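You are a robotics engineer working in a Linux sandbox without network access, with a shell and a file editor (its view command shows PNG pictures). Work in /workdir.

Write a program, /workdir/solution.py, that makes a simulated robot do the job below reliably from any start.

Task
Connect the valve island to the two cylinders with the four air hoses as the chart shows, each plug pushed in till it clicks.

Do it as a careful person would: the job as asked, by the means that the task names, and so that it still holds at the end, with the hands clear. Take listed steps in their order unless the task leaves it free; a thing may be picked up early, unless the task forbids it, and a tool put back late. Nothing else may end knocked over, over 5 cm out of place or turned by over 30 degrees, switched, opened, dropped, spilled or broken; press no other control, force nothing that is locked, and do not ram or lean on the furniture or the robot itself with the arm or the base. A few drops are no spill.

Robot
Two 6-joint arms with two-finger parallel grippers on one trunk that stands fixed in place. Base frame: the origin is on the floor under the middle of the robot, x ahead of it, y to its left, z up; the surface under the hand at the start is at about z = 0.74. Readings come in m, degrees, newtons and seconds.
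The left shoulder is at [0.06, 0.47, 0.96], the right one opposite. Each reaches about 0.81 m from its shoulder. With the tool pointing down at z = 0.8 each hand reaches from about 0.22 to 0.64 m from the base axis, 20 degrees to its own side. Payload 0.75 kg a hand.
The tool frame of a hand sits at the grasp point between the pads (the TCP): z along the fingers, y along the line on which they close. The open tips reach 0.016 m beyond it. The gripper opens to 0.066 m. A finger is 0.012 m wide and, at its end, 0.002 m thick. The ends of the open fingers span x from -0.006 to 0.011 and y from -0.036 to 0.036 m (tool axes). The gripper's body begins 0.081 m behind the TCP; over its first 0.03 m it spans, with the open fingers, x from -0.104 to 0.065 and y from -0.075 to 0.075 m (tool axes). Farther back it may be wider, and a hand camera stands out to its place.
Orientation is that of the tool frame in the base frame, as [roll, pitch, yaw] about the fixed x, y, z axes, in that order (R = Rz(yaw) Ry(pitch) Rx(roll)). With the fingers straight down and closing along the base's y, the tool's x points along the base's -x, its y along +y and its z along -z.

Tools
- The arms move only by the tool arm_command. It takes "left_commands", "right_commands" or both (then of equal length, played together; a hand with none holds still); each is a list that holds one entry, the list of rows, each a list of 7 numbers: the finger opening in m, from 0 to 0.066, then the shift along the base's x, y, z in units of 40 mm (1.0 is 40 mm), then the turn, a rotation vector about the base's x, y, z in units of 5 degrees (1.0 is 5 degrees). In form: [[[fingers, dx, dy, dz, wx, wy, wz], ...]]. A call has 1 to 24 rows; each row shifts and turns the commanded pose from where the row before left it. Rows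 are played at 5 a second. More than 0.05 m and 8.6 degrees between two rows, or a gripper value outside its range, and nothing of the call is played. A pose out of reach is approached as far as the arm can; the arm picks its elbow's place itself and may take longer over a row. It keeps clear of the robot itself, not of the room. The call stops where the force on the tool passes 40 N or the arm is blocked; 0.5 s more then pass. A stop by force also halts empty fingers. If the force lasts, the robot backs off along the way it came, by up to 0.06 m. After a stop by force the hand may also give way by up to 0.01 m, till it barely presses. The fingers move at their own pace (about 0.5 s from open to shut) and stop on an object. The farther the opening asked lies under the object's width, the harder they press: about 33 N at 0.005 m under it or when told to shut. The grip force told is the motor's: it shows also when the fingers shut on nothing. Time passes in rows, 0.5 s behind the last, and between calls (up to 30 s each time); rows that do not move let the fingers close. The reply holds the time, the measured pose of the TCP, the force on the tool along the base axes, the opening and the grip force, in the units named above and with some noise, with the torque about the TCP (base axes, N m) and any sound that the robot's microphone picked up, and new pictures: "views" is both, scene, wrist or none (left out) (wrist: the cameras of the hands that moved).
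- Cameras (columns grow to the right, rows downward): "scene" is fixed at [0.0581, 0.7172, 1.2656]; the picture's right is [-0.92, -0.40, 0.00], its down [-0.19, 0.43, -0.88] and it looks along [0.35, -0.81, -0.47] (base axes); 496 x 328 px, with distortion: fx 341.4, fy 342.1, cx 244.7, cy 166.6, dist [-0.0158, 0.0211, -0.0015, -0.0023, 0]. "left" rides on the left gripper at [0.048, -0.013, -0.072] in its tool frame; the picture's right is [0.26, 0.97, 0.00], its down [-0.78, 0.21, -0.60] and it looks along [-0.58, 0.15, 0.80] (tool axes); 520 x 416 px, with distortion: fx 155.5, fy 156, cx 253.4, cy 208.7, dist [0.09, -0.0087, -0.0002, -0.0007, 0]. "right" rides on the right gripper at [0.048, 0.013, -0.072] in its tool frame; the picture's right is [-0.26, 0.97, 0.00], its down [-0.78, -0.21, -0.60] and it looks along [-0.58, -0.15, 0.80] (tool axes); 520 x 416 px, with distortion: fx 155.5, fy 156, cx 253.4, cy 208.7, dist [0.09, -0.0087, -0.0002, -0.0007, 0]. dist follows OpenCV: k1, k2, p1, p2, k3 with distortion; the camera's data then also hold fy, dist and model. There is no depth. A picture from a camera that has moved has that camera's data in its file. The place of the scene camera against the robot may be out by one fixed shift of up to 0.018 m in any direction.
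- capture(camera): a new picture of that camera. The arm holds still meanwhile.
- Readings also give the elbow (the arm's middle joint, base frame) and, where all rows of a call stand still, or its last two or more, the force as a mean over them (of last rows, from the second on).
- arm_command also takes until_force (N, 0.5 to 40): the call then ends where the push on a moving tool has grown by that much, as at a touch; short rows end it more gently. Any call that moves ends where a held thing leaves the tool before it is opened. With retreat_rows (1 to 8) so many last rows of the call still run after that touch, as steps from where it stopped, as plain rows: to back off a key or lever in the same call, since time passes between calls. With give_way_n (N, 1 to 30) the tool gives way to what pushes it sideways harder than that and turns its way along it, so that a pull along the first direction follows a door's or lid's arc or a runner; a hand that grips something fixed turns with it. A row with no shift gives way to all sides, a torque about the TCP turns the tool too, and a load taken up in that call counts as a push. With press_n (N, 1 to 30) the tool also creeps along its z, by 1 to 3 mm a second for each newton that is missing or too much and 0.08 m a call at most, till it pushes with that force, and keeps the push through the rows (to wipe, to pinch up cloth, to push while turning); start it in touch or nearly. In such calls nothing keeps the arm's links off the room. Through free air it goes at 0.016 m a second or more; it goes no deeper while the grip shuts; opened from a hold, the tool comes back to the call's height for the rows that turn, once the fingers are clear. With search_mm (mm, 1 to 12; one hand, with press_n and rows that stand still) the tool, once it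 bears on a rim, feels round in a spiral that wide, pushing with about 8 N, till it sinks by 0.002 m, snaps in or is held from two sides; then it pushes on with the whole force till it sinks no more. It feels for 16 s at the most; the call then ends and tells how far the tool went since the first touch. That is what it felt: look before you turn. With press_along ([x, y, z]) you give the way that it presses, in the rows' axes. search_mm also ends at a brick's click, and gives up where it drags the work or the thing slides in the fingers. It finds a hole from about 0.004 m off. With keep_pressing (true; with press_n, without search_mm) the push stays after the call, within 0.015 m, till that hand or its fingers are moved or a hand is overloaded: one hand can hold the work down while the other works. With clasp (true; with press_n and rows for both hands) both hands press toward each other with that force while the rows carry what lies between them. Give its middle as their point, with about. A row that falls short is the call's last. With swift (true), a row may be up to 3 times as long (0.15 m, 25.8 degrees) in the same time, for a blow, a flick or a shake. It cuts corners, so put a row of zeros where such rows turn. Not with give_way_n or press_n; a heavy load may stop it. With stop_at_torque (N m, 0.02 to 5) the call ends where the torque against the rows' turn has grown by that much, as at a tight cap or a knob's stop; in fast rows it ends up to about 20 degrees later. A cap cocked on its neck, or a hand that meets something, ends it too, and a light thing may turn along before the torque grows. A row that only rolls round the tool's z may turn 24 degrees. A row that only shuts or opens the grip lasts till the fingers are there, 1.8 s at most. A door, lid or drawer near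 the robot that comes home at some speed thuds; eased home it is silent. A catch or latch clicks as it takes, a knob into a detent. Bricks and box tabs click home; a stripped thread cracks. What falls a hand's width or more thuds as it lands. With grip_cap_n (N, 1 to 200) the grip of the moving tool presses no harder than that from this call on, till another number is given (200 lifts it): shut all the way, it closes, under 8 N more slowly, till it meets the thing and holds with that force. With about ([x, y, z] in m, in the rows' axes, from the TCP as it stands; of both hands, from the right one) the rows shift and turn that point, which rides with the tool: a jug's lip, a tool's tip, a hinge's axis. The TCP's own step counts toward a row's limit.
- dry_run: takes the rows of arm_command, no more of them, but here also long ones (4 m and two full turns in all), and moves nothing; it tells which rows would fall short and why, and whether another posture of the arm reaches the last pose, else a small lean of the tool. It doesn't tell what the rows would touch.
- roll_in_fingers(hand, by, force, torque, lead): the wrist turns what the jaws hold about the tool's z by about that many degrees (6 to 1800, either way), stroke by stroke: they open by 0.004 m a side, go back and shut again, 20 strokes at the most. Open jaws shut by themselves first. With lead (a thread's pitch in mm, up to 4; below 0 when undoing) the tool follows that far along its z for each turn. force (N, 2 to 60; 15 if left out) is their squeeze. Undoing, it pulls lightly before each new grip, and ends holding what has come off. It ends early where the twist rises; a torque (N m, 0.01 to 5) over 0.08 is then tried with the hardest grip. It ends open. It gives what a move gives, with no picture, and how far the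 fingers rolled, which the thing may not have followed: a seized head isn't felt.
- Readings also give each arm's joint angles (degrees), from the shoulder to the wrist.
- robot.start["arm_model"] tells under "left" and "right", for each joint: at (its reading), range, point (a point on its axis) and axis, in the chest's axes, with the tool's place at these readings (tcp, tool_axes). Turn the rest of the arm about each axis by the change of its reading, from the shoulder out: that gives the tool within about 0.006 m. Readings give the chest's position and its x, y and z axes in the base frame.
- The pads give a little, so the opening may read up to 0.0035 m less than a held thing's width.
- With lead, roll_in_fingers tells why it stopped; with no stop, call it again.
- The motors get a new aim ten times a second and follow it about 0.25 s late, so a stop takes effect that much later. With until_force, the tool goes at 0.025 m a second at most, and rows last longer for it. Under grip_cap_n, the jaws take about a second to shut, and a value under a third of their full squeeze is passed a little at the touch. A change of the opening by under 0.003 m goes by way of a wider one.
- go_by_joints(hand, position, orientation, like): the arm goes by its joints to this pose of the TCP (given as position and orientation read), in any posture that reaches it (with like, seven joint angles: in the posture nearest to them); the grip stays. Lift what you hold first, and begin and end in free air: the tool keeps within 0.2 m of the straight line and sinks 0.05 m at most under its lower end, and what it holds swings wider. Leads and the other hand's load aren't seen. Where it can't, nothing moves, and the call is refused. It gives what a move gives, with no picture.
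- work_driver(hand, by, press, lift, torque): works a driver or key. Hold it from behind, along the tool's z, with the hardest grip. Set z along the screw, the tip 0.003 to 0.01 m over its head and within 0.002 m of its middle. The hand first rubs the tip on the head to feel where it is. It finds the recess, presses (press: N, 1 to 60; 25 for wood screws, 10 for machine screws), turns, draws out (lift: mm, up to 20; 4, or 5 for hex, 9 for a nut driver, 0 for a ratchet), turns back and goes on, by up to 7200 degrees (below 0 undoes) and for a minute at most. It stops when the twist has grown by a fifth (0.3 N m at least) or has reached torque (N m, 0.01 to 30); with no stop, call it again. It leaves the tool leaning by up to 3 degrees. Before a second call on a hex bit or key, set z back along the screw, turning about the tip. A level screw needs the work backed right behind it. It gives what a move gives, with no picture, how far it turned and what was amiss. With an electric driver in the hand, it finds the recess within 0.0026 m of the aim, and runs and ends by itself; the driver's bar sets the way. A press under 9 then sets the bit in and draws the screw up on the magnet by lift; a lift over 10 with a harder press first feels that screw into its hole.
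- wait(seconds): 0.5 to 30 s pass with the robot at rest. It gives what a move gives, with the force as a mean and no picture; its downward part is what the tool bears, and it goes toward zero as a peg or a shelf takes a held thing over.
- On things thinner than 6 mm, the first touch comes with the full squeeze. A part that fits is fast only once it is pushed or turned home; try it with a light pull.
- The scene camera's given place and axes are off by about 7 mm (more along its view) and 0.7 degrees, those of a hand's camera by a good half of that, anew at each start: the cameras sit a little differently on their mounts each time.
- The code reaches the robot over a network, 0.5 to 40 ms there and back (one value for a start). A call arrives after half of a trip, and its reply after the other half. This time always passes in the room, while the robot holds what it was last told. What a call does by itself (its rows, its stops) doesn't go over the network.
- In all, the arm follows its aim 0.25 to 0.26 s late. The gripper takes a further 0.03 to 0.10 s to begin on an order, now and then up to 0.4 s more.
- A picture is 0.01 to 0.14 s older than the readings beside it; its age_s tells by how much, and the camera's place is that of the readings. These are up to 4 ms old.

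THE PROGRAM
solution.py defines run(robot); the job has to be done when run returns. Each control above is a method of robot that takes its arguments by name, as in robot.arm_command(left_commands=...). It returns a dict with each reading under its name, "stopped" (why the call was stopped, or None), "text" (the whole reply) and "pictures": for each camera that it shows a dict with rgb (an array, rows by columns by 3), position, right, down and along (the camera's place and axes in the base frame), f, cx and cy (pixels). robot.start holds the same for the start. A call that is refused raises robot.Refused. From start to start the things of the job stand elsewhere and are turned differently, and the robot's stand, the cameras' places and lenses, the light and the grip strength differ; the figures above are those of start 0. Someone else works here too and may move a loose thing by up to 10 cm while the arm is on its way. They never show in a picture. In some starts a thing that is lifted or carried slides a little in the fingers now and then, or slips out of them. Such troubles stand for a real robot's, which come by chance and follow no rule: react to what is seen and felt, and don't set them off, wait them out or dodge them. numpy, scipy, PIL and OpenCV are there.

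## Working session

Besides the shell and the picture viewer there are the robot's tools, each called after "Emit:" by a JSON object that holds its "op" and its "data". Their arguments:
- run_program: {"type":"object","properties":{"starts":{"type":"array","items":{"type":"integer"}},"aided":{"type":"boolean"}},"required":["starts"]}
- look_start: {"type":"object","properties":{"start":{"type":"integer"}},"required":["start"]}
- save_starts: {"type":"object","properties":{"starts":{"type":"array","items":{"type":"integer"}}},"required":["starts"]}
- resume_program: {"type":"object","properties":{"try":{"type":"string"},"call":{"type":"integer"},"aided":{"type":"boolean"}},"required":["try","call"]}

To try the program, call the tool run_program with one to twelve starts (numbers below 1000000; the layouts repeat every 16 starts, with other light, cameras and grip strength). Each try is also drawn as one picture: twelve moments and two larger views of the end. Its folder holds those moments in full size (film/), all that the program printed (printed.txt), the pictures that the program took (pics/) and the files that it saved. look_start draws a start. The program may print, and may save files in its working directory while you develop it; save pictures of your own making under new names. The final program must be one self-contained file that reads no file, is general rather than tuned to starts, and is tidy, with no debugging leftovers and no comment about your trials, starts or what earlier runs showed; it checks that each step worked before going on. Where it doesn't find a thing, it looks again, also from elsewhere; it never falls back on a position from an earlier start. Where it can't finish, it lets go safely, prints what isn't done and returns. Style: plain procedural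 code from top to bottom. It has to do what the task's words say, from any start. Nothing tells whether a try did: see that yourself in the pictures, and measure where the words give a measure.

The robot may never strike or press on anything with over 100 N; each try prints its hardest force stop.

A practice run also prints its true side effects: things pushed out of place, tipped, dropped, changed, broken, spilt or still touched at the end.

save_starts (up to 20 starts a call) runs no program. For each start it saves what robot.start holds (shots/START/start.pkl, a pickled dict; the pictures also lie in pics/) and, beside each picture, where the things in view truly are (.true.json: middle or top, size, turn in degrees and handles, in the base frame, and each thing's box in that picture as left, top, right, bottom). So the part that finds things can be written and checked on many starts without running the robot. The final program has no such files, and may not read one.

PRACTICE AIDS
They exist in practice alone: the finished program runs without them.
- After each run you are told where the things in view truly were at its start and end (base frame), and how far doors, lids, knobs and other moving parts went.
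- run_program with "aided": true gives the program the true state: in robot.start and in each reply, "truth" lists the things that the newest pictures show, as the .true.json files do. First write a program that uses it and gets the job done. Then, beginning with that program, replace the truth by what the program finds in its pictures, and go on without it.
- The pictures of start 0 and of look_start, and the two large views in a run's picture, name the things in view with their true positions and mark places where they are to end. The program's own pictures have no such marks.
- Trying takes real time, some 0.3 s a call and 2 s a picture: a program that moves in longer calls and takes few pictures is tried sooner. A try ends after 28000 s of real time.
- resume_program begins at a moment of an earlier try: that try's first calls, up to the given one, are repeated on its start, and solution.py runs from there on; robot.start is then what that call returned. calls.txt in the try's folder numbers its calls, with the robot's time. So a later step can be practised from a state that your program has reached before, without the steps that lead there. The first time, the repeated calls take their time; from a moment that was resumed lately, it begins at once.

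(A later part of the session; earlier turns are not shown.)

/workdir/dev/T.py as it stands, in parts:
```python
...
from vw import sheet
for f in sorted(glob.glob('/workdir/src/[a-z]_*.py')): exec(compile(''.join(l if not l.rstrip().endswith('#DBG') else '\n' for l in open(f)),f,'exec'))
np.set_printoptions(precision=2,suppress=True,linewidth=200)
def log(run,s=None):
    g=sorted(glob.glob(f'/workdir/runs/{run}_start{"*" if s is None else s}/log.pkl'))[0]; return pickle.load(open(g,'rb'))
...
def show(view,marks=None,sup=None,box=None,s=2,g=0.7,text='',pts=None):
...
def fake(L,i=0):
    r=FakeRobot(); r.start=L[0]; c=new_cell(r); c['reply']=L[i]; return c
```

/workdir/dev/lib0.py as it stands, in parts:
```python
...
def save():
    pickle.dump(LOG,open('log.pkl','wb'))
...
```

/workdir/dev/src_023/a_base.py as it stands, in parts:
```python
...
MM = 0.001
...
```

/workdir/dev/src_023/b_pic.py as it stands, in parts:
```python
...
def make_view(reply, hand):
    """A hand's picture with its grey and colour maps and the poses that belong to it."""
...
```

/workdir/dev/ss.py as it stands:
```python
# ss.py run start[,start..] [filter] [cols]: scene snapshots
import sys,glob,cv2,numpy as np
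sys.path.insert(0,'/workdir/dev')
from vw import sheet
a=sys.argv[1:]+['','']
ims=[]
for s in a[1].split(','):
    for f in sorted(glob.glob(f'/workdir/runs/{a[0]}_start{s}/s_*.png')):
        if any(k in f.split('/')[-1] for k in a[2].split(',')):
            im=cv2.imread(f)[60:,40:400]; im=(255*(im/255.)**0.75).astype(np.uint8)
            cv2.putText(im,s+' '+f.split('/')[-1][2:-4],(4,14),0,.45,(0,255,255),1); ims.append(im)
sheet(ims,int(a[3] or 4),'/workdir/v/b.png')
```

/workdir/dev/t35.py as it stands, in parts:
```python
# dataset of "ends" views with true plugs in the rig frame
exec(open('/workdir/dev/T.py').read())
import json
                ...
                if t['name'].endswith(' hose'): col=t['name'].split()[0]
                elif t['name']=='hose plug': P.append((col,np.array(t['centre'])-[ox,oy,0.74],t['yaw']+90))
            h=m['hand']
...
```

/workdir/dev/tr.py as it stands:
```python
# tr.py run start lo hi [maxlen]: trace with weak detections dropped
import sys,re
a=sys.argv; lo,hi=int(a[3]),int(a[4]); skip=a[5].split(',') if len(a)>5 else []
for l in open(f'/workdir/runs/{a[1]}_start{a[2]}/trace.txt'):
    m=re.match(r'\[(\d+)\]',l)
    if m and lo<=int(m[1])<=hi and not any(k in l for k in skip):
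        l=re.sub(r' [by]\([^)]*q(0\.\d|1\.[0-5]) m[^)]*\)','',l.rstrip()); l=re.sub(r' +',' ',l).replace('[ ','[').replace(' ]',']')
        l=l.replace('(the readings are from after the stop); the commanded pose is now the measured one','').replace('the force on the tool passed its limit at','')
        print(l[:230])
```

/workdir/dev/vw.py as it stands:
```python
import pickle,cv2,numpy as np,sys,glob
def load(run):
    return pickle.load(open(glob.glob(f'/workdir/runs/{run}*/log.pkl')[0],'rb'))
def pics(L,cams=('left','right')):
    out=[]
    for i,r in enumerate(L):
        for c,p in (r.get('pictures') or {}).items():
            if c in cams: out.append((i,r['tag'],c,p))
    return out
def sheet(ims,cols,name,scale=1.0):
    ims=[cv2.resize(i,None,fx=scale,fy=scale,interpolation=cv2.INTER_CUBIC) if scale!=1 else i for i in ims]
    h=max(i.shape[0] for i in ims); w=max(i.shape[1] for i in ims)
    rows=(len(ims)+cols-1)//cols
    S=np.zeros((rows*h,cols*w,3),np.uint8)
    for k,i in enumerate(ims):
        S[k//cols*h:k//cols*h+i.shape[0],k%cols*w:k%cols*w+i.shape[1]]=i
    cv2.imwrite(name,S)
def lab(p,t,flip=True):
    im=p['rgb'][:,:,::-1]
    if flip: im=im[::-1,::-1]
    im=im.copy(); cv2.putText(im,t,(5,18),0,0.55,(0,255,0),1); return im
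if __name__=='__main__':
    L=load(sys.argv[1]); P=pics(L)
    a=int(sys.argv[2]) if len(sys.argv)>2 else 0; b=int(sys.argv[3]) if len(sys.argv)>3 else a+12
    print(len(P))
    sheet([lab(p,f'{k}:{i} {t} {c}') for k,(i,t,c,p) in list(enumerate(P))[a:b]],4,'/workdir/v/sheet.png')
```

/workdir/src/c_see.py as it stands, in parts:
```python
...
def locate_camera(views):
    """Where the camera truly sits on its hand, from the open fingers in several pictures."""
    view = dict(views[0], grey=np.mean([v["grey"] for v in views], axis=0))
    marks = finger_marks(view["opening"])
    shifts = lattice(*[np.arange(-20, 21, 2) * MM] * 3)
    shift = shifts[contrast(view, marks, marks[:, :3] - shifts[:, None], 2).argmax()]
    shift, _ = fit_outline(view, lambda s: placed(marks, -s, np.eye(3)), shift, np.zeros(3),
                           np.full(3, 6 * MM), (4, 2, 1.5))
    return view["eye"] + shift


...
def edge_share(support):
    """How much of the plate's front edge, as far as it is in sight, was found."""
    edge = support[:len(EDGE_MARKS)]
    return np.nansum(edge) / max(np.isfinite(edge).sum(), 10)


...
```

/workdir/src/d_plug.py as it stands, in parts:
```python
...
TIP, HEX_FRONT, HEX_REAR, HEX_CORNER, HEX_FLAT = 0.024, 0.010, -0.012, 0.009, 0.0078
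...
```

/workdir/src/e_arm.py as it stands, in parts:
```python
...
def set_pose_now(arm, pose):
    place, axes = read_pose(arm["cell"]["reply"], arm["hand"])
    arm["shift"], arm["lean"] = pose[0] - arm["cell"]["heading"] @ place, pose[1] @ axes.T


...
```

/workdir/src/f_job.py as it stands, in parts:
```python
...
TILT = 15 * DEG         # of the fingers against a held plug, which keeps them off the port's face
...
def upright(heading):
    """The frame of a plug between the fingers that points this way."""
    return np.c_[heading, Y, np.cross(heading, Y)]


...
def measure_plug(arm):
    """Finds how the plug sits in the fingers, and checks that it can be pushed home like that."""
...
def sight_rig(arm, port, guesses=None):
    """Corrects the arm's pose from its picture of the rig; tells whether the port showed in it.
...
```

View /workdir/v/b.png

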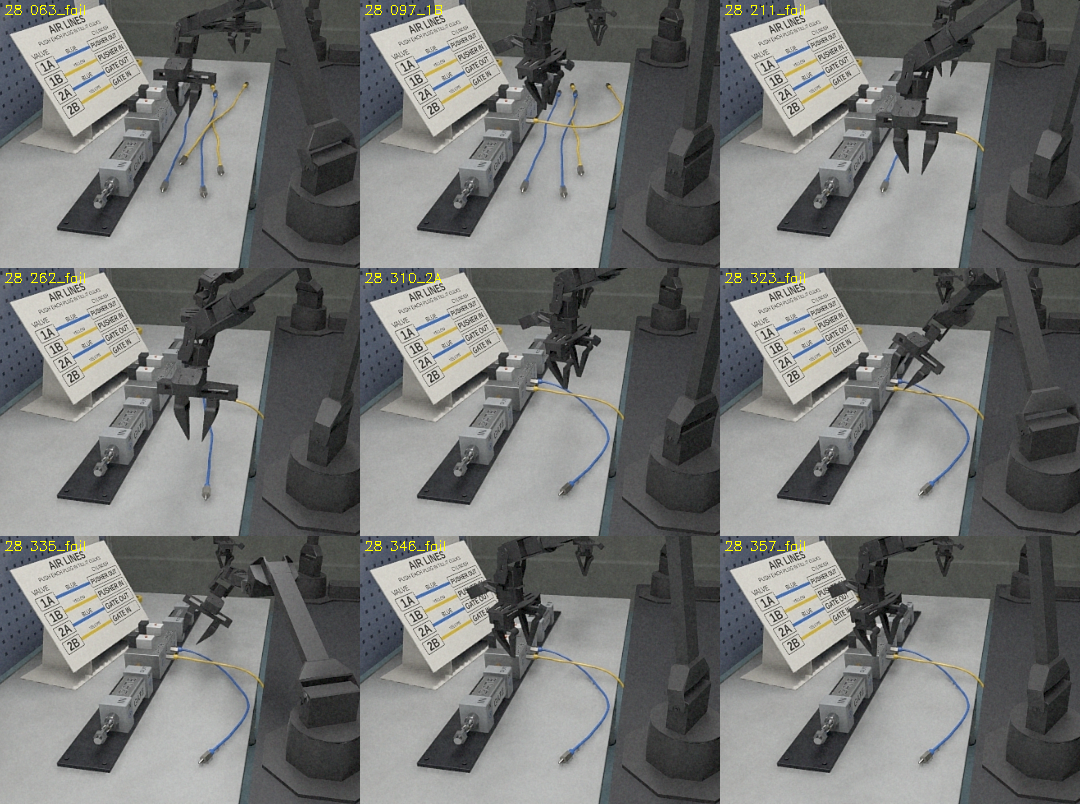

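```bash
cd /workdir; python - <<'E'
import sys; sys.path.insert(0,'dev')
from T import *
L=log('026',28)
ims=[]
for i in (122,124,125,137,138,139,142,151,152,165,179,193):
    r=L[i]
    for h in r.get('pictures') or {}:
        v=make_view(r,h); ims.append(show(v,s=0.75,text=f"{i} {h}"))
sheet(ims,4,'v/a.png')
for i in range(95,215):
    r=L[i]
    if r.get('truth') and r.get('pictures'):
        print(i,' '.join((t['name'][0].upper() if t['name']!='hose plug' else '')+str((np.array(t['centre'])*1000).astype(int)).replace(' ',',').replace(',,',',') for t in r['truth'] if 'chart' not in t['name']))
E
```

```text
98 B[416,,0,744] [399,290,748] [,434,-289,748] Y[341,-84,745] [280,199,748] [,399,-366,748] B[348,10,745] [305,296,748] [,372,-277,755] Y[,270,-133,754] [455,26,788] [,268,-389,748]
99 B[416,,0,744] [399,290,748] [,434,-289,748] Y[341,-84,745] [280,199,748] [,399,-366,748] B[348,10,745] [305,296,748] [,372,-277,755] Y[,270,-133,754] [455,26,788] [,268,-389,748]
100 B[416,,0,744] [399,290,748] [,434,-289,748] Y[341,-84,745] [280,199,748] [,399,-366,748] B[348,10,745] [305,296,748] [,372,-277,755] Y[,270,-133,754] [455,26,788] [,268,-389,748]
111 B[416,,0,744] [399,290,748] [,434,-289,748] Y[323,23,745] [255,304,748] [,381,-261,748] B[314,116,756] [278,402,783] [,369,-167,755] Y[,270,-133,754] [455,26,788] [,268,-389,748]
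124 B[416,,0,744] [399,290,748] [,434,-289,748] Y[321,27,745] [254,309,748] [,381,-256,748] B[313,122,745] [277,409,748] [,373,-162,748] Y[,270,-133,754] [455,26,788] [,268,-389,748]
125 B[416,,0,744] [399,290,748] [,434,-289,748] Y[321,27,745] [254,309,748] [,381,-256,748] B[313,122,745] [277,409,748] [,373,-162,748] Y[,270,-133,754] [455,26,788] [,268,-389,748]
137 B[416,,0,744] [399,290,748] [,434,-289,748] Y[290,92,772] [251,351,748] [443,-33,760] B[280,161,763] [268,440,748] [370,-26,821] Y[256,-92,769] [455,26,788] [,240,-341,749]
138 B[416,,0,744] [399,290,748] [,434,-289,748] Y[308,44,782] [241,297,748] [455,-58,769] B[283,116,769] [268,394,749] [412,-72,851] Y[,250,-100,761] [455,26,788] [,239,-342,749]
139 B[416,,0,744] [399,290,748] [,434,-289,748] Y[290,67,760] [241,312,748] [456,-64,763] B[263,134,753] [276,404,748] [415,-28,791] Y[251,-98,754] [455,26,788] [,240,-342,749]
142 B[416,,0,744] [399,290,748] [,434,-289,748] Y[298,68,757] [236,312,748] [,453,-105,752] B[269,137,752] [277,403,748] [431,-27,794] Y[251,-99,754] [455,26,788] [,241,-342,748]
151 B[416,,0,744] [399,290,748] [,434,-289,748] Y[262,70,772] [230,316,749] [431,-71,758] B[244,137,763] [277,404,748] [373,-29,823] Y[252,-96,768] [455,26,788] [,237,-342,749]
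152 B[416,,0,744] [399,290,748] [,434,-289,748] Y[286,29,769] [202,295,748] [,442,-125,752] B[279,115,769] [269,392,748] [411,-71,858] Y[250,-98,762] [455,26,788] [,237,-342,749]
153 B[416,,0,744] [399,290,748] [,434,-289,748] Y[251,17,723] [142,81,534] [,438,-124,751] B[256,143,758] [272,407,748] [418,-31,795] Y[251,-96,760] [455,26,788] [,237,-342,749]
156 B[416,,0,744] [399,290,748] [,434,-289,748] Y[249,15,721] [131,99,529] [,438,-125,751] B[257,132,757] [261,393,748] [435,-26,791] Y[250,-98,758] [455,26,788] [,237,-342,749]
165 B[416,,0,744] [399,290,748] [,434,-289,748] Y[229,14,694] [161,92,467] [,408,-110,749] B[225,130,759] [259,388,748] [370,-26,824] Y[251,-97,768] [455,26,788] [,236,-342,749]
166 B[416,,0,744] [399,290,748] [,434,-289,748] Y[211,-8,659] [167,61,416] [,391,-103,749] B[218,-55,697] [,151,-154,468] [414,-73,857] Y[250,-99,767] [455,26,788] [,236,-342,749]
167 B[416,,0,744] [399,290,748] [,434,-289,748] Y[138,27,48] [,168,-251,,14] [,29,256,12] B[210,-68,662] [138,-67,409] [419,-31,791] Y[245,-99,751] [455,26,788] [,228,-339,749]
170 B[416,,0,744] [399,290,748] [,434,-289,748] Y[138,28,48] [,168,-251,,14] [,33,259,12] B[213,-71,671] [,125,-101,426] [434,-25,791] Y[246,-97,753] [455,26,788] [,227,-338,749]
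179 B[416,,0,744] [399,290,748] [,434,-289,748] Y[139,28,48] [,165,-251,,14] [,40,268,11] B[207,-65,650] [169,-79,374] [372,-29,822] Y[242,-96,749] [455,26,788] [,216,-335,750]
180 B[416,,0,744] [399,290,748] [,434,-289,748] Y[139,28,48] [,166,-251,,14] [,41,269,12] B[214,-68,681] [147,-65,415] [412,-72,855] Y[242,-95,750] [455,26,788] [,216,-335,750]
181 B[416,,0,744] [399,290,748] [,434,-289,748] Y[139,28,48] [,165,-251,,14] [,43,270,12] B[209,-66,664] [131,-81,410] [421,-31,792] Y[242,-95,749] [455,26,788] [,216,-335,750]
184 B[416,,0,744] [399,290,748] [,434,-289,748] Y[139,28,48] [,169,-251,,14] [,43,270,11] B[214,-61,670] [133,-75,422] [434,-24,791] Y[243,-94,751] [455,26,788] [,216,-335,750]
193 B[416,,0,744] [399,290,748] [,434,-289,748] Y[139,28,48] [,164,-251,,14] [,42,270,12] B[207,-61,650] [168,-74,374] [371,-27,820] Y[241,-94,748] [455,26,788] [,211,-332,751]
212 B[416,,0,744] [399,290,748] [,434,-289,748] [,45,273,12] B[,313,-107,,26] [177,-90,56] Y[228,39,680] [145,44,437]
213 B[416,,0,744] [399,290,748] [,434,-289,748] B[,313,-107,,26] [177,-90,56] Y[227,37,680] [455,26,788]
214 B[416,,0,744] [399,290,748] [,434,-289,748] B[,313,-107,,26] [177,-90,56] Y[226,39,681]
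```

View /workdir/v/a.png

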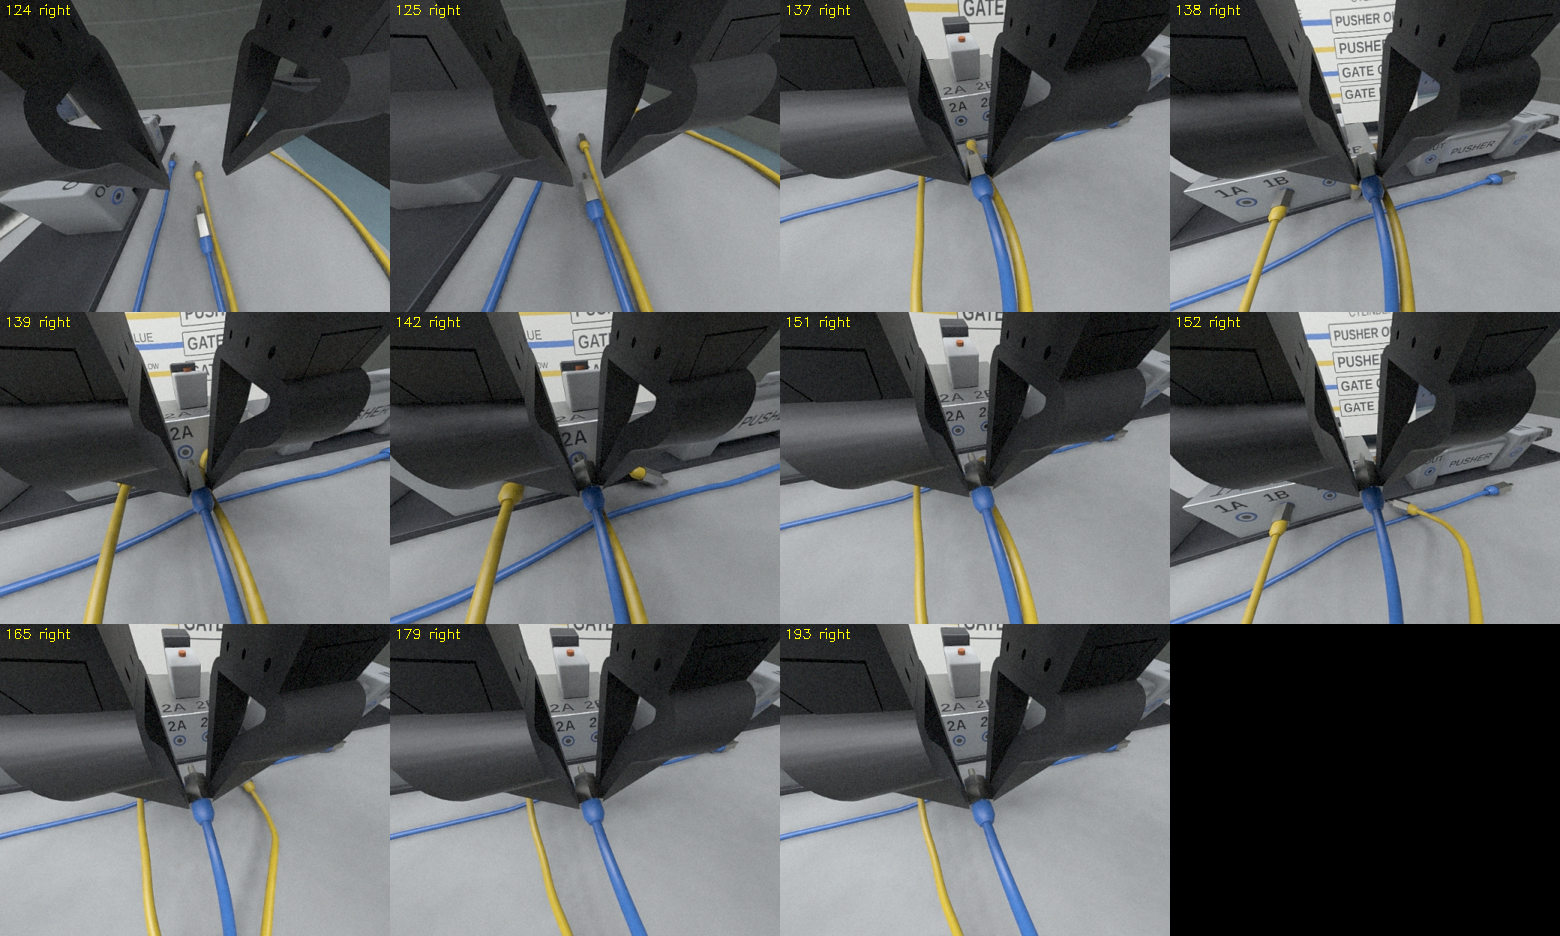

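```bash
cd /workdir; cat > dev/edge.py <<'E'
# edge.py run starts: plugs that come near the table's front edge (base x)
import sys,pickle,numpy as np,re
for s in sys.argv[2].split(','):
    L=pickle.load(open(f'/workdir/runs/{sys.argv[1]}_start{s}/log.pkl','rb'))
    ev={int(m[1]):m[2] for m in re.finditer(r'\[(\d+)\] RESULT (.*)',open(f'/workdir/runs/{sys.argv[1]}_start{s}/trace.txt').read())}
    out=[];last={}
    for i,r in enumerate(L):
        if i in ev: out.append('<'+ev[i]+'>')
        if not r.get('pictures') or not r.get('truth'): continue
        for t in r['truth']:
            if t['name'].endswith(' hose'): c=t['name'][0]
            if t['name']=='hose plug' and t['centre'][0]<float(sys.argv[3]) and t['centre'][2]<0.76:
                p=np.array(t['centre']); k=(c,p[1]>0)
                if k not in last or np.linalg.norm(p-last[k])>0.012:
                    last[k]=p
                    if p[2]>0.7 or 'fell' not in out[-1]: out.append('%d:%s(%d,%d)'%(i,c,p[0]*1000,p[1]*1000) if p[2]>0.7 else '%d:%s fell'%(i,c))
    print(s,' '.join(out))
E
python dev/edge.py 026 17,24,31,22,30 0.27; python dev/edge.py 023 0,8,15 0.27;  python dev/tr.py 026 31 0 330 "sees,creep,push,lower,rig [,try,down,grasped,seen,seat" | cut -c1-150; python dev/ss.py 026 31 "" 3
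```

```text
17 0:y(238,330) 17:y(247,163) <1B> 101:y(257,-361) <2A> <2B> <1A> <GATE OUT> <PUSHER OUT> <PUSHER IN> <GATE IN>
24 0:y(231,311) 0:y(265,-268) 15:y(234,220) 81:y(264,-326) 107:y(252,-348) 121:y(248,-376) 122:y(236,-337) 126:y(229,-322) 129:y(217,-321) 152:y(204,-334) 226:y(263,-349) 241:y(261,-378) 242:y(247,-339) 246:y(235,-321) 270:y(206,-340) 329:y(269,-361)
31 0:y(238,383) 45:y(251,-421) 45:y(236,366) 47:y(264,-426) <1B> 127:y(255,-372) <2A> 199:y(240,-351) 226:y(220,-355) 230:y(207,-353) 231:y fell <2B> <1A> 382:y(257,330) <GATE OUT> 407:y fell 407:y(257,332) <PUSHER OUT> 440:y fell 440:y(256,333) 441:y fell 441:y(256,333) 444:y fell 444:y(256,333) 446:y fell 446:y(256,333) 451:y fell 451:y(256,333) 452:y fell 452:y(256,333) 455:y fell 455:y(256,333) 457:y fell 457:y(256,333) 462:y fell 462:y(256,333) 465:y fell 465:y(256,333) 467:y fell 467:y(256,333) 468:y fell 468:y(256,333) 473:y fell 473:y(256,333) 476:y fell 476:y(256,333) 478:y fell 478:y(256,333) 479:y fell 479:y(256,333) 486:y fell 486:y(256,333) 488:y fell 488:y(256,333) 489:y fell 489:y(256,333) 490:y fell 490:y(256,333)
22 0:y(244,389) 0:y(237,-191) 17:y(244,167) <1B> 106:y(256,-359) <2A> <2B> <1A> <GATE OUT> <PUSHER OUT> <PUSHER IN> <GATE IN>
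30 0:y(263,170) 16:y(263,72) 43:y(261,-491) 45:y(257,-475) <1B> <2A> <2B> <1A> <GATE OUT> <PUSHER OUT> <PUSHER IN> <GATE IN>
0 0:y(222,-194) 0:y(260,-285) 2:y(222,-194) 2:y(260,-285) 3:y(222,-194) 3:y(260,-285) 4:y(222,-194) 4:y(260,-285) 27:y(269,-210) <1B> <2A> <2B> <1A> <GATE OUT> 343:y(264,-354) <PUSHER OUT> <PUSHER IN> <GATE IN>
8 0:y(231,311) 0:y(265,-268) 35:y(234,216) <1B> 160:b(252,490) 162:b(260,508) <2A> <2B> 341:b(264,495) 349:b(266,479) 436:b(268,195) 436:b(262,475) 437:b(268,195) 437:b(262,475) 438:b(268,195) 438:b(262,475) 439:b(268,195) 439:b(262,475) 440:b(268,195) 440:b(262,475) 441:b(268,195) 441:b(262,475) 442:b(268,195) 442:b(262,475) 487:b(261,192) 487:b(260,470) 488:b(261,192) 488:b(260,470) 489:b(261,192) 489:b(260,470) 490:b(261,192) 490:b(260,470) 491:b(261,192) 491:b(260,470) 492:b(261,192) 492:b(260,470) 493:b(261,192) 493:b(260,470) 495:b(264,182) 495:y(266,416) 495:b(262,469) 496:b(264,182) 496:b(262,469) 497:b(264,182) 497:b(262,469) 498:b(264,182) 498:b(262,469) 499:b(264,182) 499:b(262,469) 500:b(264,182) 500:b(262,469) 501:b(264,182) 501:b(262,469) 503:y(261,390)
15 0:y(238,383) 30:y(269,-409) 42:y(251,-425) 42:y(236,367) 47:y(258,-436) <1B> 115:y(259,-395) 115:y(238,395) <2A> 136:y(227,400)
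[5] right take yellow [-128.8 -209.2 7.2] -96.3 lean 0 room [30. 30.] berth -0.13 0.209
[17] drawn 0.41 y(-105 155 7.6 y74 q2.5 m0.6) [array([30. , 24.5])]
[31] left take yellow [-101. 164.8 7.9] 76 lean 0 room [30. 25.3] berth -0.11 0.165
[45] left held [-2.6 0.2 12.3] tilt 17.8 yaw 1.0 roll 2 boot 0.80 metal 0.81 tip 1.39 w 16.5 reach 20.2
[60] RESULT 1B
[67] left take yellow [-252.5 365.7 7.9] 83.4 lean -20 room [30. 30.] berth -0.15 0.366
[73] stopped: stopped in row 2 (left hand):  53 N 
[89] left take blue [-167.7 201.1 7.9] 71.7 lean 0 room [15.3 30.] berth -0.14 0.201
[102] drawn 0.41 b(-190 -161 8.0 y-92 q2.5 m0.8) [array([30. , 8.5])]
[104] drawn 0.44 b(-189 -129 8.1 y-95 q2.7 m0.9) [array([30. , 8.7])]
[116] right take blue [-197.3 -138. 7.5] -96 lean 0 room [30. 8.7] berth -0.15 0.15
[127] right held [1. -0.2 14.9] tilt 16.3 yaw -0.7 roll 2 boot 0.88 metal 0.56 tip 1.17 w 16.6 reach 16.1
[127] FAILED the plug sat badly in the fingers
[148] drawn 0.42 b(-140 -141 8.0 y-86 q2.8 m0.8) [array([30., 30.])]
[149] right take blue [-149.5 -147.7 7.5] -85.7 lean 0 room [30. 30.] berth -0.15 0.15
[161] right held [1.1 -0.6 11.3] tilt 16.0 yaw -0.5 roll 2 boot 0.91 metal 0.79 tip 1.26 w 16.6 reach 14.8
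[179] RESULT 2A
[185] left take yellow [-157.4 363.7 7.8] 70 lean 0 room [29.5 30.] berth -0.15 0.364
[199] drawn 0.41 y(-38 -133 7.8 y-66 q2.7 m0.8) [array([30. , 11.9])]
[201] drawn 0.44 y(-50 -109 7.8 y-69 q2.7 m0.8) [array([30. , 9.7])]
[213] right take yellow [-60.1 -116.3 7.5] -67.1 lean 0 room [30. 9.6] berth -0.11 0.15
[224] right held [0.4 -0.5 13.5] tilt 21.1 yaw -0.3 roll 6 boot 0.90 metal 0.74 tip 1.26 w 16.5 reach 18.9
[232] FAILED the port 2B was not made out
[255] left take yellow [-174.2 395.3 8.] 68.8 lean 0 room [28.7 30.] berth -0.15 0.395
[267] drawn 0.41 y(-87 -123 7.9 y-92 q2.6 m0.6) [array([29.4, 30.])]
[279] right take yellow [-100.1 -129.9 7.6] -93.3 lean 0 room [29.3 30.] berth -0.11 0.15
[292] right held [-0.8 -0.5 10.3] tilt 17.2 yaw -1.0 roll -3 boot 0.88 metal 0.76 tip 1.44 w 16.6 reach 17.4
[308] RESULT 2B
[314] right take blue [-51.2 -369.9 7.3] -91.6 lean 2.97 room [30. 30.] berth -0.06 0.37
[327] drawn 0.363 b(-82 203 7.9 y85 q2.6 m0.6) [array([30., 30.])]
```

View /workdir/v/b.png

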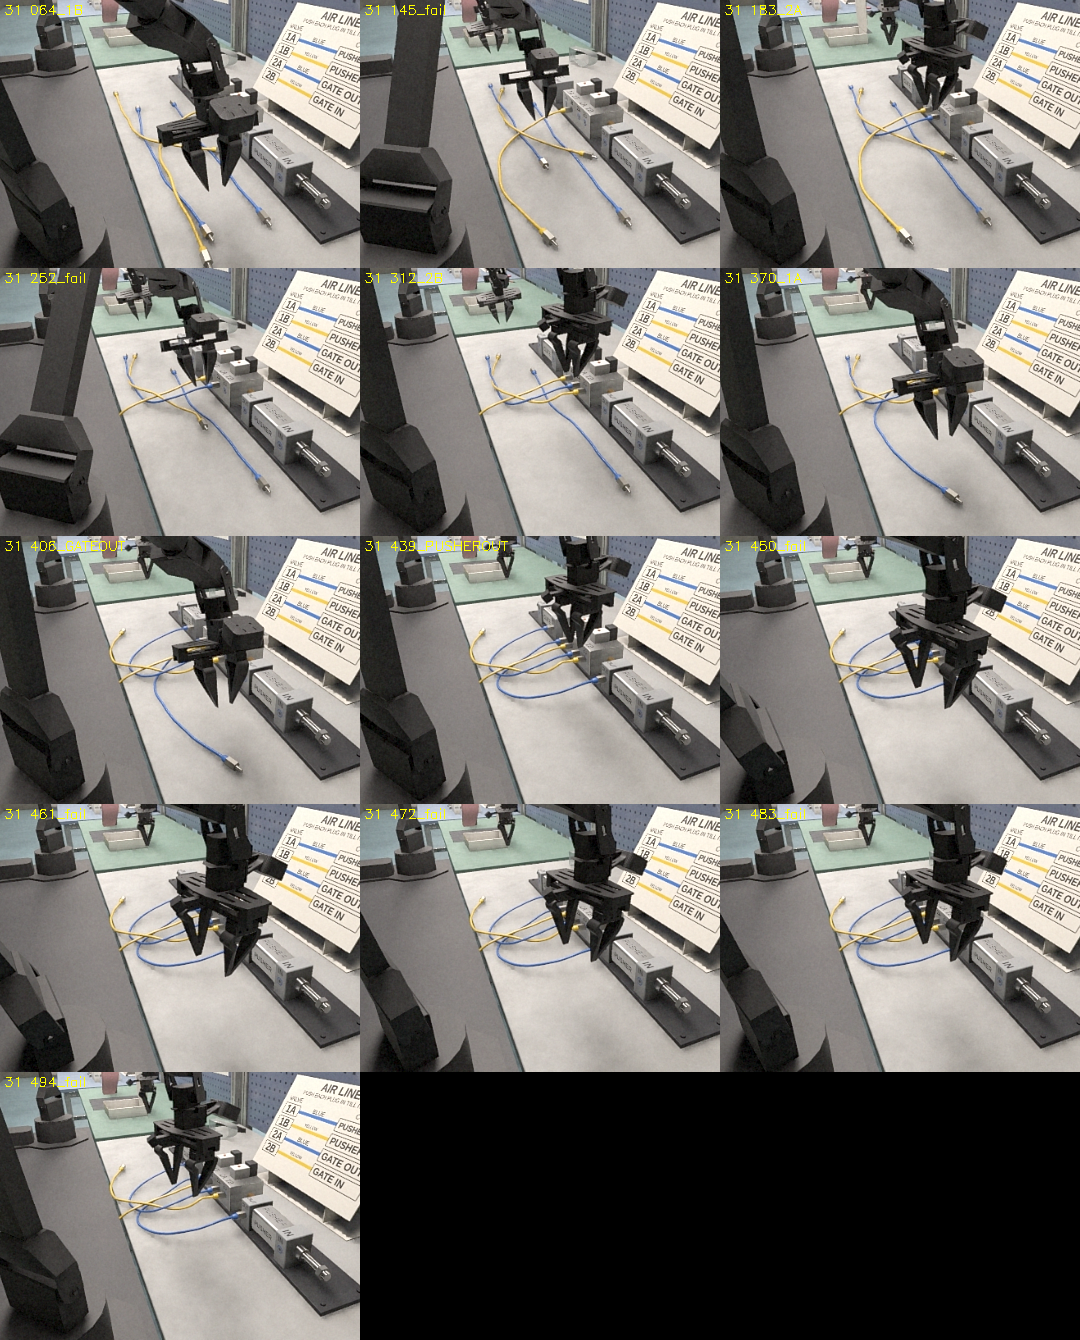

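```bash
cd /workdir; cat > dev/takes.py <<'E'
# takes.py run [all]: takes that were hemmed in, leaning or went wrong
import sys,re,glob
n=0;bad=0
for f in sorted(glob.glob(f'/workdir/runs/{sys.argv[1]}_start*/trace.txt')):
    s=re.search(r'start(\d+)',f)[1]; ls=open(f).read().split('\n')
    idx=[i for i,l in enumerate(ls) if ' take ' in l]
    for a,b in zip(idx,idx[1:]+[len(ls)]):
        t=ls[a]; room=[float(x) for x in re.search(r'room \[(.*?)\]',t)[1].split()]
        lean=re.search(r'lean (\S+)',t); lean=float(lean[1]) if lean else 0
        blk='\n'.join(ls[a:b]); n+=1
        d=re.search(r'down \[(.*?)\].*seen z (\S+)',blk); g=re.search(r'grasped \[(.*?)\].* (\S+)$',blk,re.M); h=re.search(r'held \[(.*?)\] tilt (\S+)',blk); F=re.search(r'FAILED (.*)',blk)
        F=F[1][:34] if F and 'made out' not in F[1] else ''; bad+=bool(F)
        if min(room)<13 or F or abs(lean)>10 or len(sys.argv)>2:
            print(s,t.split()[0],t.split()[1][0],t.split()[3][0],'room %2d'%min(room),'lean %3d'%lean,'down',d and d[1].split()[2],'z',d and d[2],'w',g and g[2][3:],'held',h and ' '.join(h[1].split()[::2]),h and h[2],F)
print(n,bad)
E
python dev/takes.py 026; python dev/takes.py 023 | tail -32
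```

```text
17 [185] r b room 30 lean  13 down 3.3 z 9.8 w 143 held None None 
17 [309] r y room 30 lean -12 down 3. z 12.6 w 143 held -1.1 12.6 11.2 
19 [135] l y room 10 lean   0 down 4.7 z 11.1 w 168 held None None 
19 [159] r y room 30 lean   0 down 11.2 z 6.9 w 115 held None None the plug slipped out of the finger
22 [4] r y room 30 lean -12 down 0.5 z 9.5 w 162 held None None 
22 [192] r b room 30 lean  12 down 1.7 z 6.9 w 144 held None None 
22 [218] l b room 30 lean  10 down 0.2 z 8.6 w 162 held -0.9 12.9 14.3 
22 [326] r y room 30 lean -12 down 0. z 8.8 w 144 held -2.1 11.5 10.0 
23 [63] l b room 11 lean   0 down 2.5 z 10.1 w 165 held None None 
23 [183] r b room 30 lean   0 down 4.6 z 3.9 w 165 held None None the plug slipped out of the finger
23 [226] l b room 30 lean   0 down 2.6 z 10.8 w 165 held None None the plug slipped out of the finger
23 [379] l y room 30 lean   0 down 9. z 4.3 w 145 held 5.5 8.3 10.5 the plug sat badly in the fingers
24 [26] l y room 30 lean -16 down -4.1 z 6.2 w 143 held -4.2 16. 19.2 the plug sat badly in the fingers
24 [156] r y room 30 lean -32 down 0.2 z 14.7 w 143 held None None 
24 [271] r y room 30 lean -32 down -0.3 z 14.6 w 143 held None None 
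26 [153] r y room 30 lean  16 down 1.2 z 9.3 w 145 held -2.3 16.5 16.1 the plug sat badly in the fingers
26 [188] r y room 30 lean   0 down None z None w None held None None a plug was no longer where it had 
26 [264] l b room  8 lean   0 down 3. z 10.9 w 165 held 0.5 14.9 12.3 the plug sat badly in the fingers
27 [3] r y room 30 lean   0 down 4.1 z 9.6 w 168 held None None the plug slipped out of the finger
27 [20] r y room 30 lean   0 down 4.7 z 9.2 w 164 held None None the plug slipped out of the finger
27 [125] r b room 19 lean   0 down 5.7 z 9.3 w 168 held -2.6 14. 18.8 the plug sat badly in the fingers
27 [307] l b room 30 lean   0 down 4.6 z 8.8 w 164 held None None the plug slipped out of the finger
28 [30] l y room 30 lean -12 down 0.6 z 7.1 w 162 held 0.7 15.7 13.8 the plug sat badly in the fingers
28 [124] r b room  8 lean   0 down 0.2 z 8.4 w 17 held 0. 9.2 14.6 the plug sat badly in the fingers
28 [245] r b room 30 lean   3 down 1.3 z 6.9 w 167 held None None the plug slipped out of the finger
28 [271] r b room 30 lean   0 down 1.5 z 6.8 w 167 held -0.9 10.7 15.6 a plug was no longer where it had 
30 [171] r y room  8 lean   0 down 7. z 8.2 w 165 held None None the plug slipped out of the finger
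30 [214] r y room  8 lean   0 down 6.8 z 8.9 w 165 held 1.4 15.3 13.8 the plug sat badly in the fingers
30 [412] r y room 30 lean -12 down 1.6 z 8.6 w 158 held -0.7 13.1 10.1 
30 [447] l y room 30 lean   0 down 1.8 z 12.5 w 165 held None None the plug slipped out of the finger
31 [67] l y room 30 lean -20 down 11.2 z -0.9 w 146 held None None 
31 [116] r b room  8 lean   0 down 7.5 z 8.5 w 166 held 1. 14.9 16.3 the plug sat badly in the fingers
31 [213] r y room  9 lean   0 down 6.3 z 7.1 w 166 held 0.4 13.5 21.1 
31 [408] r b room 30 lean   0 down 2.9 z 7.0 w 165 held -1. 11.7 13.9 the yellow plug for PUSHER IN was 
135 21
13 [252] l b room 25 lean   0 down -0.4 z 12.2 w 168 held None None the plug slipped out of the finger
13 [274] l b room 25 lean   0 down 0.4 z 11.3 w 168 held None None the plug slipped out of the finger
15 [65] l y room 30 lean   0 down None z None w None held None None a plug was no longer where it had 
15 [138] l y room 30 lean   0 down 15.6 z 14.8 w None held None None the fingers missed the plug
15 [160] l y room 30 lean   0 down None z None w None held None None a plug lay out of reach
15 [190] l y room 30 lean   0 down None z None w None held None None a plug lay out of reach
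2 [64] l b room 30 lean   0 down 3. z 11.8 w 166 held None None the plug slipped out of the finger
2 [248] l b room  9 lean   0 down 5.3 z 15.3 w 166 held 1.3 14.9 10.3 the plug sat badly in the fingers
2 [528] l y room 30 lean   0 down 2. z 12.2 w 145 held 0.3 13.1 6.5 the plug sat badly in the fingers
8 [3] r y room 30 lean   0 down 2.3 z 11.5 w 164 held None None the plug slipped out of the finger
8 [49] l y room 30 lean   0 down 2.3 z 0.6 w 153 held -1.2 17.1 16.0 the plug sat badly in the fingers
8 [259] r b room 30 lean   0 down 3.7 z 10.1 w 161 held None None a plug was no longer where it had 
8 [320] r b room 30 lean   0 down 1.2 z 13.7 w 166 held None None a plug was no longer where it had 
8 [372] r b room 30 lean   0 down 3.1 z 11.7 w 166 held None None the other end of a blue hose was n
8 [424] r b room 30 lean   0 down 3.7 z 11.2 w 166 held None None the other end of a blue hose was n
8 [475] r b room 30 lean   0 down 3.3 z 11.5 w 166 held None None the other end of a blue hose was n
9 [63] l b room 30 lean   0 down 2.8 z 12.9 w 145 held None None a plug was no longer where it had 
9 [121] r b room  8 lean   0 down 2.4 z 9.8 w 167 held 0.7 9.9 12.7 
106 17
```

```bash
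cd /workdir; for a in "27 3 36" "27 125 138" "27 307 322" "23 183 198" "23 226 240" "19 159 172" "28 245 258" "30 447 462" "23 379 392"; do set -- $a; echo "== $a"; python dev/tr.py 026 $1 $2 $3 "sees,rig [,creep" | awk '/ lower /{printf " |%s %s", $5, $NF; next} {printf "\n%s", $0}' | cut -c1-200; echo; done | grep -v '^$'
```

```text
== 27 3 36
[3] right take yellow [-242.4 -224.8 7.8] -92.6 lean 0 room [30. 30.] berth -0.15 0.225 |10.7] 3] |7.3] 3] |4.1] 8] |4.] 22]
[10] down [-1.8 -2.2 4.1] F[0 1 3] seen z 9.6
[11] grasped [1. 0. 10.2] off [-2.2 -2.1 4.3] 0.0168
[12] FAILED the plug slipped out of the fingers
[13] stopped: stopped in row 2 (right hand): the held thing left the tool; the commanded pose is now the measured one
[20] right take yellow [-242.2 -223.9 7.7] -92.1 lean 0 room [30. 30.] berth -0.15 0.224 |11.8] 3] |8.4] 3] |5.3] 3] |4.6] 14]
[27] down [-0.6 -1.1 4.7] F[1 4 0] seen z 9.2
[28] grasped [-0. 0. 10.5] off [-0.6 -1.2 4.7] 0.0164
[30] stopped: stopped in row 10 (right hand): the held thing left the tool; the commanded pose is now the measured one
[30] FAILED the plug slipped out of the fingers
== 27 125 138
[125] right take blue [-87.9 -159.1 8.2] -88.1 lean 0 room [29.6 19.6] berth -0.15 0.159 |12.1] 3] |9.2] 3] |5.9] 3] |4.9] 7] |4.8] 12]
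[133] down [0. 3.2 5.7] F[-4 -3 1] seen z 9.3
[134] grasped [-4.4 -0. 11.6] off [0.2 3.3 5.8] 0.0168
[137] right held [-2.6 -0.3 14.] tilt 18.8 yaw 0.4 roll 2 boot 0.85 metal 0.54 tip 0.30 w 16.8 reach 21.7
[137] FAILED the plug sat badly in the fingers
== 27 307 322
[307] left take blue [-181.8 402.5 8.1] 70.1 lean 0 room [30. 30.] berth -0.1 0.403 |11.9] 3] |8.2] 3] |5.2] 3] |4.6] 14]
[314] down [0.9 0.8 4.6] F[-3 -3 7] seen z 8.8
[315] grasped [0.1 0. 10.4] off [0.8 1.2 4.6] 0.0164
[316] FAILED the plug slipped out of the fingers
[317] stopped: stopped in row 2 (left hand): the held thing left the tool; the commanded pose is now the measured one
== 23 183 198
[183] right take blue [-165.7 -235.9 7.4] -89.8 lean 0 room [30. 30.] berth -0.15 0.236 |11.7] 3] |8.8] 2] |4.9] 2] |4.6] 9] |4.5] 17]
[191] down [-0.5 -0.9 4.6] F[-1 2 2] seen z 3.9
[192] grasped [-0.1 0. 10.5] off [-0.3 -1.2 4.8] 0.0165
[194] stopped: stopped in row 8 (right hand): the held thing left the tool; the commanded pose is now the measured one
[194] FAILED the plug slipped out of the fingers
== 23 226 240
[226] left take blue [-119.5 255.5 8.5] 85 lean 0 room [30. 30.] berth -0.12 0.256 |12.7] 3] |8.2] 3] |4.5] 3] |2.6] 10] |2.4] 20]
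[234] down [-1.7 2. 2.6] F[-2 -1 6] seen z 10.8
[235] grasped [0.7 -0. 10.3] off [-0.1 1.9 2.5] 0.0165
[237] FAILED the plug slipped out of the fingers
[238] stopped: stopped in row 2 (left hand): the held thing left the tool; the commanded pose is now the measured one
== 19 159 172
[159] right take yellow [-101.9 -171.9 7.3] -90.6 lean 0 room [30. 30.] berth -0.13 0.172 |12.9] 4] |12.] 9] |11.2] 15] |10.9] 18]
[166] down [1.5 -0.6 11.2] F[-2 -1 4] seen z 6.9
[167] grasped [-1.1 -0. 10.7] off [2.6 -0.2 14.] 0.0115
[168] stopped: stopped in row 3 (right hand): the held thing left the tool; the commanded pose is now the measured one
[168] FAILED the plug slipped out of the fingers
== 28 245 258
[245] right take blue [-50.1 -153. 7.3] -74.1 lean 3.62 room [30. 30.] berth -0.06 0.153 |10.6] 4] |4.6] 2] |1.5] 4] |1.3] 10] |1.3] 15]
[253] down [-0.6 -0.3 1.3] F[0 1 4] seen z 6.9
[254] grasped [-1. 0. 11.9] off [-0.7 -0.3 1.4] 0.0167
[256] FAILED the plug slipped out of the fingers
[257] stopped: stopped in row 2 (right hand): the held thing left the tool; the commanded pose is now the measured one
== 30 447 462
[447] left take yellow [-147.4 349.3 8.4] 63.5 lean 0 room [30. 30.] berth -0.15 0.349 |11.5] 3] |8.6] 3] |5.7] 3] |3.1] 3] |1.8] 10] |1.7] 17]
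[456] down [0.6 -0.8 1.8] F[2 -3 2] seen z 12.5
[457] grasped [-2. 0. 11.] off [1.6 -1.6 1.8] 0.0165
[459] FAILED the plug slipped out of the fingers
[460] stopped: stopped in row 2 (left hand): the held thing left the tool; the commanded pose is now the measured one
== 23 379 392
[379] left take yellow [-208.8 345.6 7.9] 77.9 lean 0 room [30. 30.] berth -0.15 0.346 |12.9] 3] |9.] 5] |8.8] 19]
[385] down [-1.7 1.1 9.] F[2 -2 -1] seen z 4.3
[386] grasped [-0.6 -0. 10.6] off [-1.6 1.1 9.1] 0.0145
[389] left held [5.5 0.7 8.3] tilt 10.5 yaw 0.6 roll 32 boot 0.80 metal 0.64 tip 1.51 w 14.5 reach 5.27
[389] FAILED the plug sat badly in the fingers
```

```bash
cd /workdir; cat > dev/t41.py <<'E'
import sys,time; sys.path.insert(0,'dev')
src=open('dev/T.py').read().replace("if not l.rstrip().endswith('#DBG')","if 1")
exec(src)
OUT=[]
def say(*a): print(*a)
def mark(arm,tag,view,what): OUT.append((view,what))
def record(*a): pass
ims=[]
for s,i in ((19,102),(19,255),(19,408),(17,379)):
    L=log('026',s); m=[m for m in L[i]['marks'] if m['tag']=='rig'][0]
    c=fake(L,i); arm=c[m['hand']]; arm['eye']=m['eye']; arm['plug']=m['plug']; c['filled']=m['filled']
    set_pose_now(arm,m['now']); sight_rig(arm,m['port'],[0]); v,w=OUT[-1]
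    print(' old edge',edge_share(m['support']),np.isfinite(m['support'][:120]).sum(),np.isfinite(w['support'][:120]).sum())
    ims.append(show(v,w['marks'],w['support'],s=1.5 if 0 else 1,text=f'{s} {i}'))
    ims.append(show(v,w['marks'],w['support'],s=4,box=(195,130,325,234)))
sheet(ims[::2]+ims[1::2],4,'v/a.png',0.8)
E
python dev/t41.py
```

```text
  rig [ 1.2   0.56 -1.12] [0.21 0.23 0.15] edge 0.9394892800543846 ring 0.06249767973985412 all 116
 old edge 0.9583875850992689 50 51
  rig [-0.55  1.61  0.  ] [-0.16 -0.31 -0.17] edge 0.9364028816874934 ring 0.17618724806441036 all 101
 old edge 0.9354265934126179 53 54
  rig [-3.7  -2.06 -0.56] [-0.18 -2.99 -0.18] edge 0.9234707228900084 ring 0.0 all 58
 old edge 0.9924753974653209 34 38
  rig [-0.1  -0.59 -0.75] [ 0.13 -0.6   0.17] edge 0.9945971710678514 ring 0.062409525334476974 all 57
 old edge 0.9950183321337721 33 33
```

View /workdir/v/a.png

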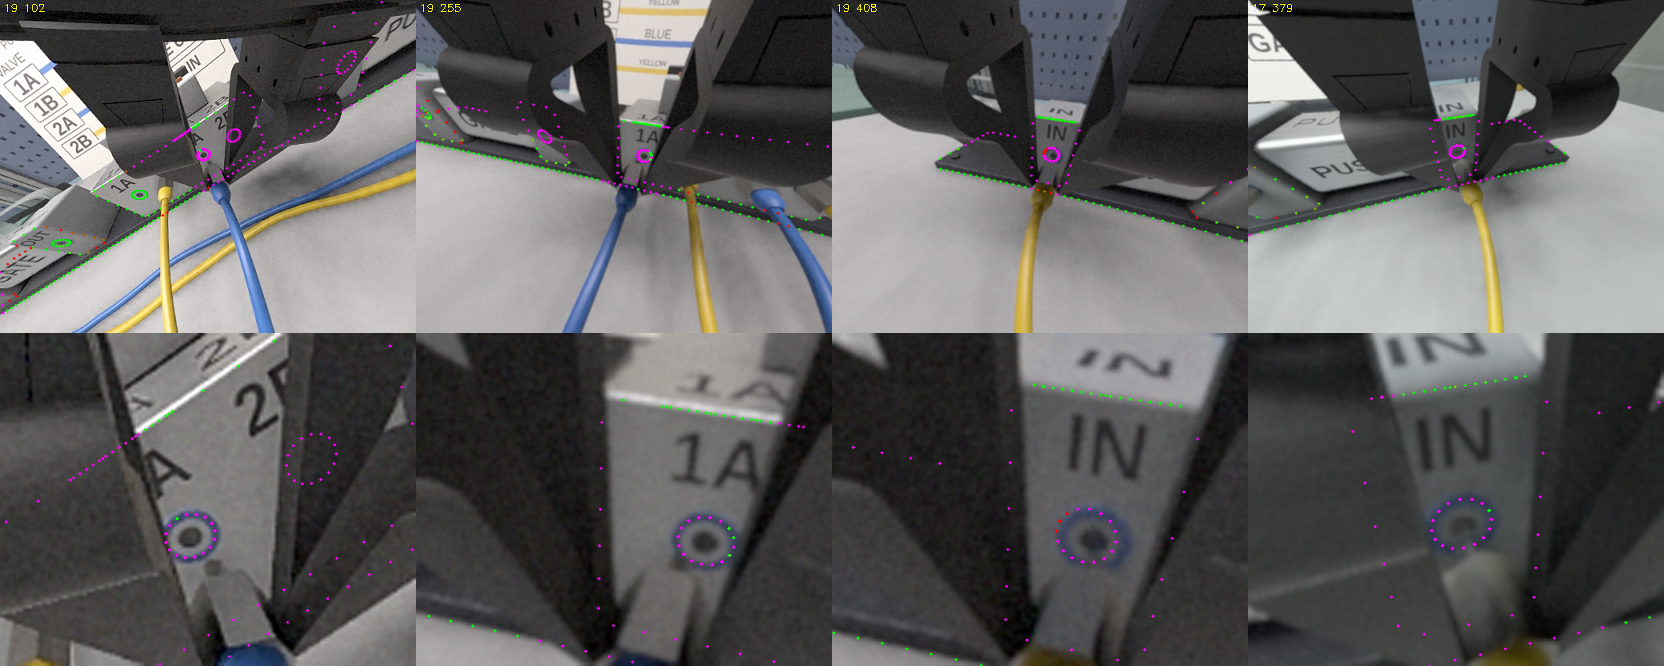

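```bash
cd /workdir; cat > dev/t42.py <<'E'
import sys,time; sys.path.insert(0,'dev')
from T import *
def check(*a): pass
rng=np.random.default_rng(0); R=[]
for s in map(int,sys.argv[2].split(',')):
    L=log(sys.argv[1],s); held=None
    for i,r in enumerate(L):
        for m in r['marks']:
            if m['tag']=='held': held=m
            if m['tag']!='rig' or held is None: continue
            mid,fr=held['pose']; tip=m['now'][0]+m['now'][1]@(mid+TIP*fr[:,0])
            if tip[2]>0.08 or tip[0]>-0.015: continue
            c=fake(L,i); arm=c[m['hand']]; arm['eye']=m['eye']
            arm['plug']={'colour':held['colour'],'pose':(np.array([-.001,0,.0105]),upright(np.array([-np.cos(TILT),0,np.sin(TILT)])))}
            measure_plug(arm); p=arm['plug']; m2,f2=p['pose']
            d=m['now'][1]@(m2+TIP*f2[:,0]-mid-TIP*fr[:,0])/MM
            R.append([s,i,*d,np.degrees(f2[2,0]-fr[2,0]),held['boot'],p['boot'],held['metal'],p['metal'],held['tip'],p['tip']]); held=None
R=np.array(R); np.save('/tmp/r42_%s.npy'%sys.argv[2][:2],R)
print(len(R),'mean',R[:,2:].mean(0),'\nsd',R[:,2:].std(0))
print(R[(np.abs(R[:,3:5]).max(1)>0.9)])
E
python dev/t42.py 026 17,19,22,23,26 > /tmp/o1 & python dev/t42.py 026 27,30,31,24 > /tmp/o2; wait; cat /tmp/o1 /tmp/o2
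```

```text
44 mean [-0.18 -0.08 -0.37  1.58  0.88  0.84  0.74  0.61  1.53  0.93] 
sd [0.71 0.26 1.04 1.94 0.05 0.04 0.08 0.1  0.2  0.3 ]
[[ 17.    43.     1.    -0.04  -1.14   0.52   0.86   0.81   0.89   0.8    1.67   1.57]
 [ 17.   360.    -0.18  -0.64   1.01  -1.08   0.94   0.82   0.51   0.37   1.05   0.72]
 [ 17.   376.    -1.44   0.19  -2.56   5.64   0.92   0.82   0.67   0.37   1.72   0.54]
 [ 19.   193.    -0.95   0.29   2.1    0.81   0.94   0.87   0.83   0.59   1.58   1.04]
 [ 19.   301.    -1.27  -0.49  -3.47   7.02   0.76   0.87   0.69   0.4    1.5    0.61]
 [ 19.   335.    -0.5    0.53  -1.74   4.43   0.89   0.88   0.69   0.6    1.49   0.61]
 [ 19.   369.    -1.37   0.24  -2.3    6.2    0.92   0.91   0.78   0.67   1.15   0.53]
 [ 22.   302.     0.3    0.03  -0.93   1.53   0.85   0.87   0.8    0.63   1.41   0.68]
 [ 26.    45.     1.38  -0.13  -1.17   0.96   0.92   0.75   0.76   0.62   1.72   1.1 ]
 [ 26.   420.    -1.3   -0.14  -3.62   7.54   0.88   0.83   0.77   0.6    1.72   0.86]]
29 mean [ 0.22 -0.08 -0.33  0.73  0.85  0.84  0.73  0.6   1.42  0.88] 
sd [0.72 0.38 0.86 1.86 0.05 0.03 0.07 0.09 0.22 0.31]
[[ 27.   285.     1.45  -0.48  -1.41   0.36   0.72   0.82   0.77   0.59   1.44   0.54]
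 [ 27.   404.     0.25   0.9   -1.29   2.31   0.88   0.82   0.68   0.36   1.72   0.17]
 [ 27.   438.     0.83  -0.54   1.84  -2.49   0.84   0.78   0.72   0.38   1.18   0.53]
 [ 30.   356.     0.28   0.11  -1.     0.18   0.85   0.9    0.78   0.51   1.47   0.65]
 [ 30.   392.    -1.28  -0.37  -3.66   7.46   0.93   0.86   0.79   0.56   1.68   1.03]]
```

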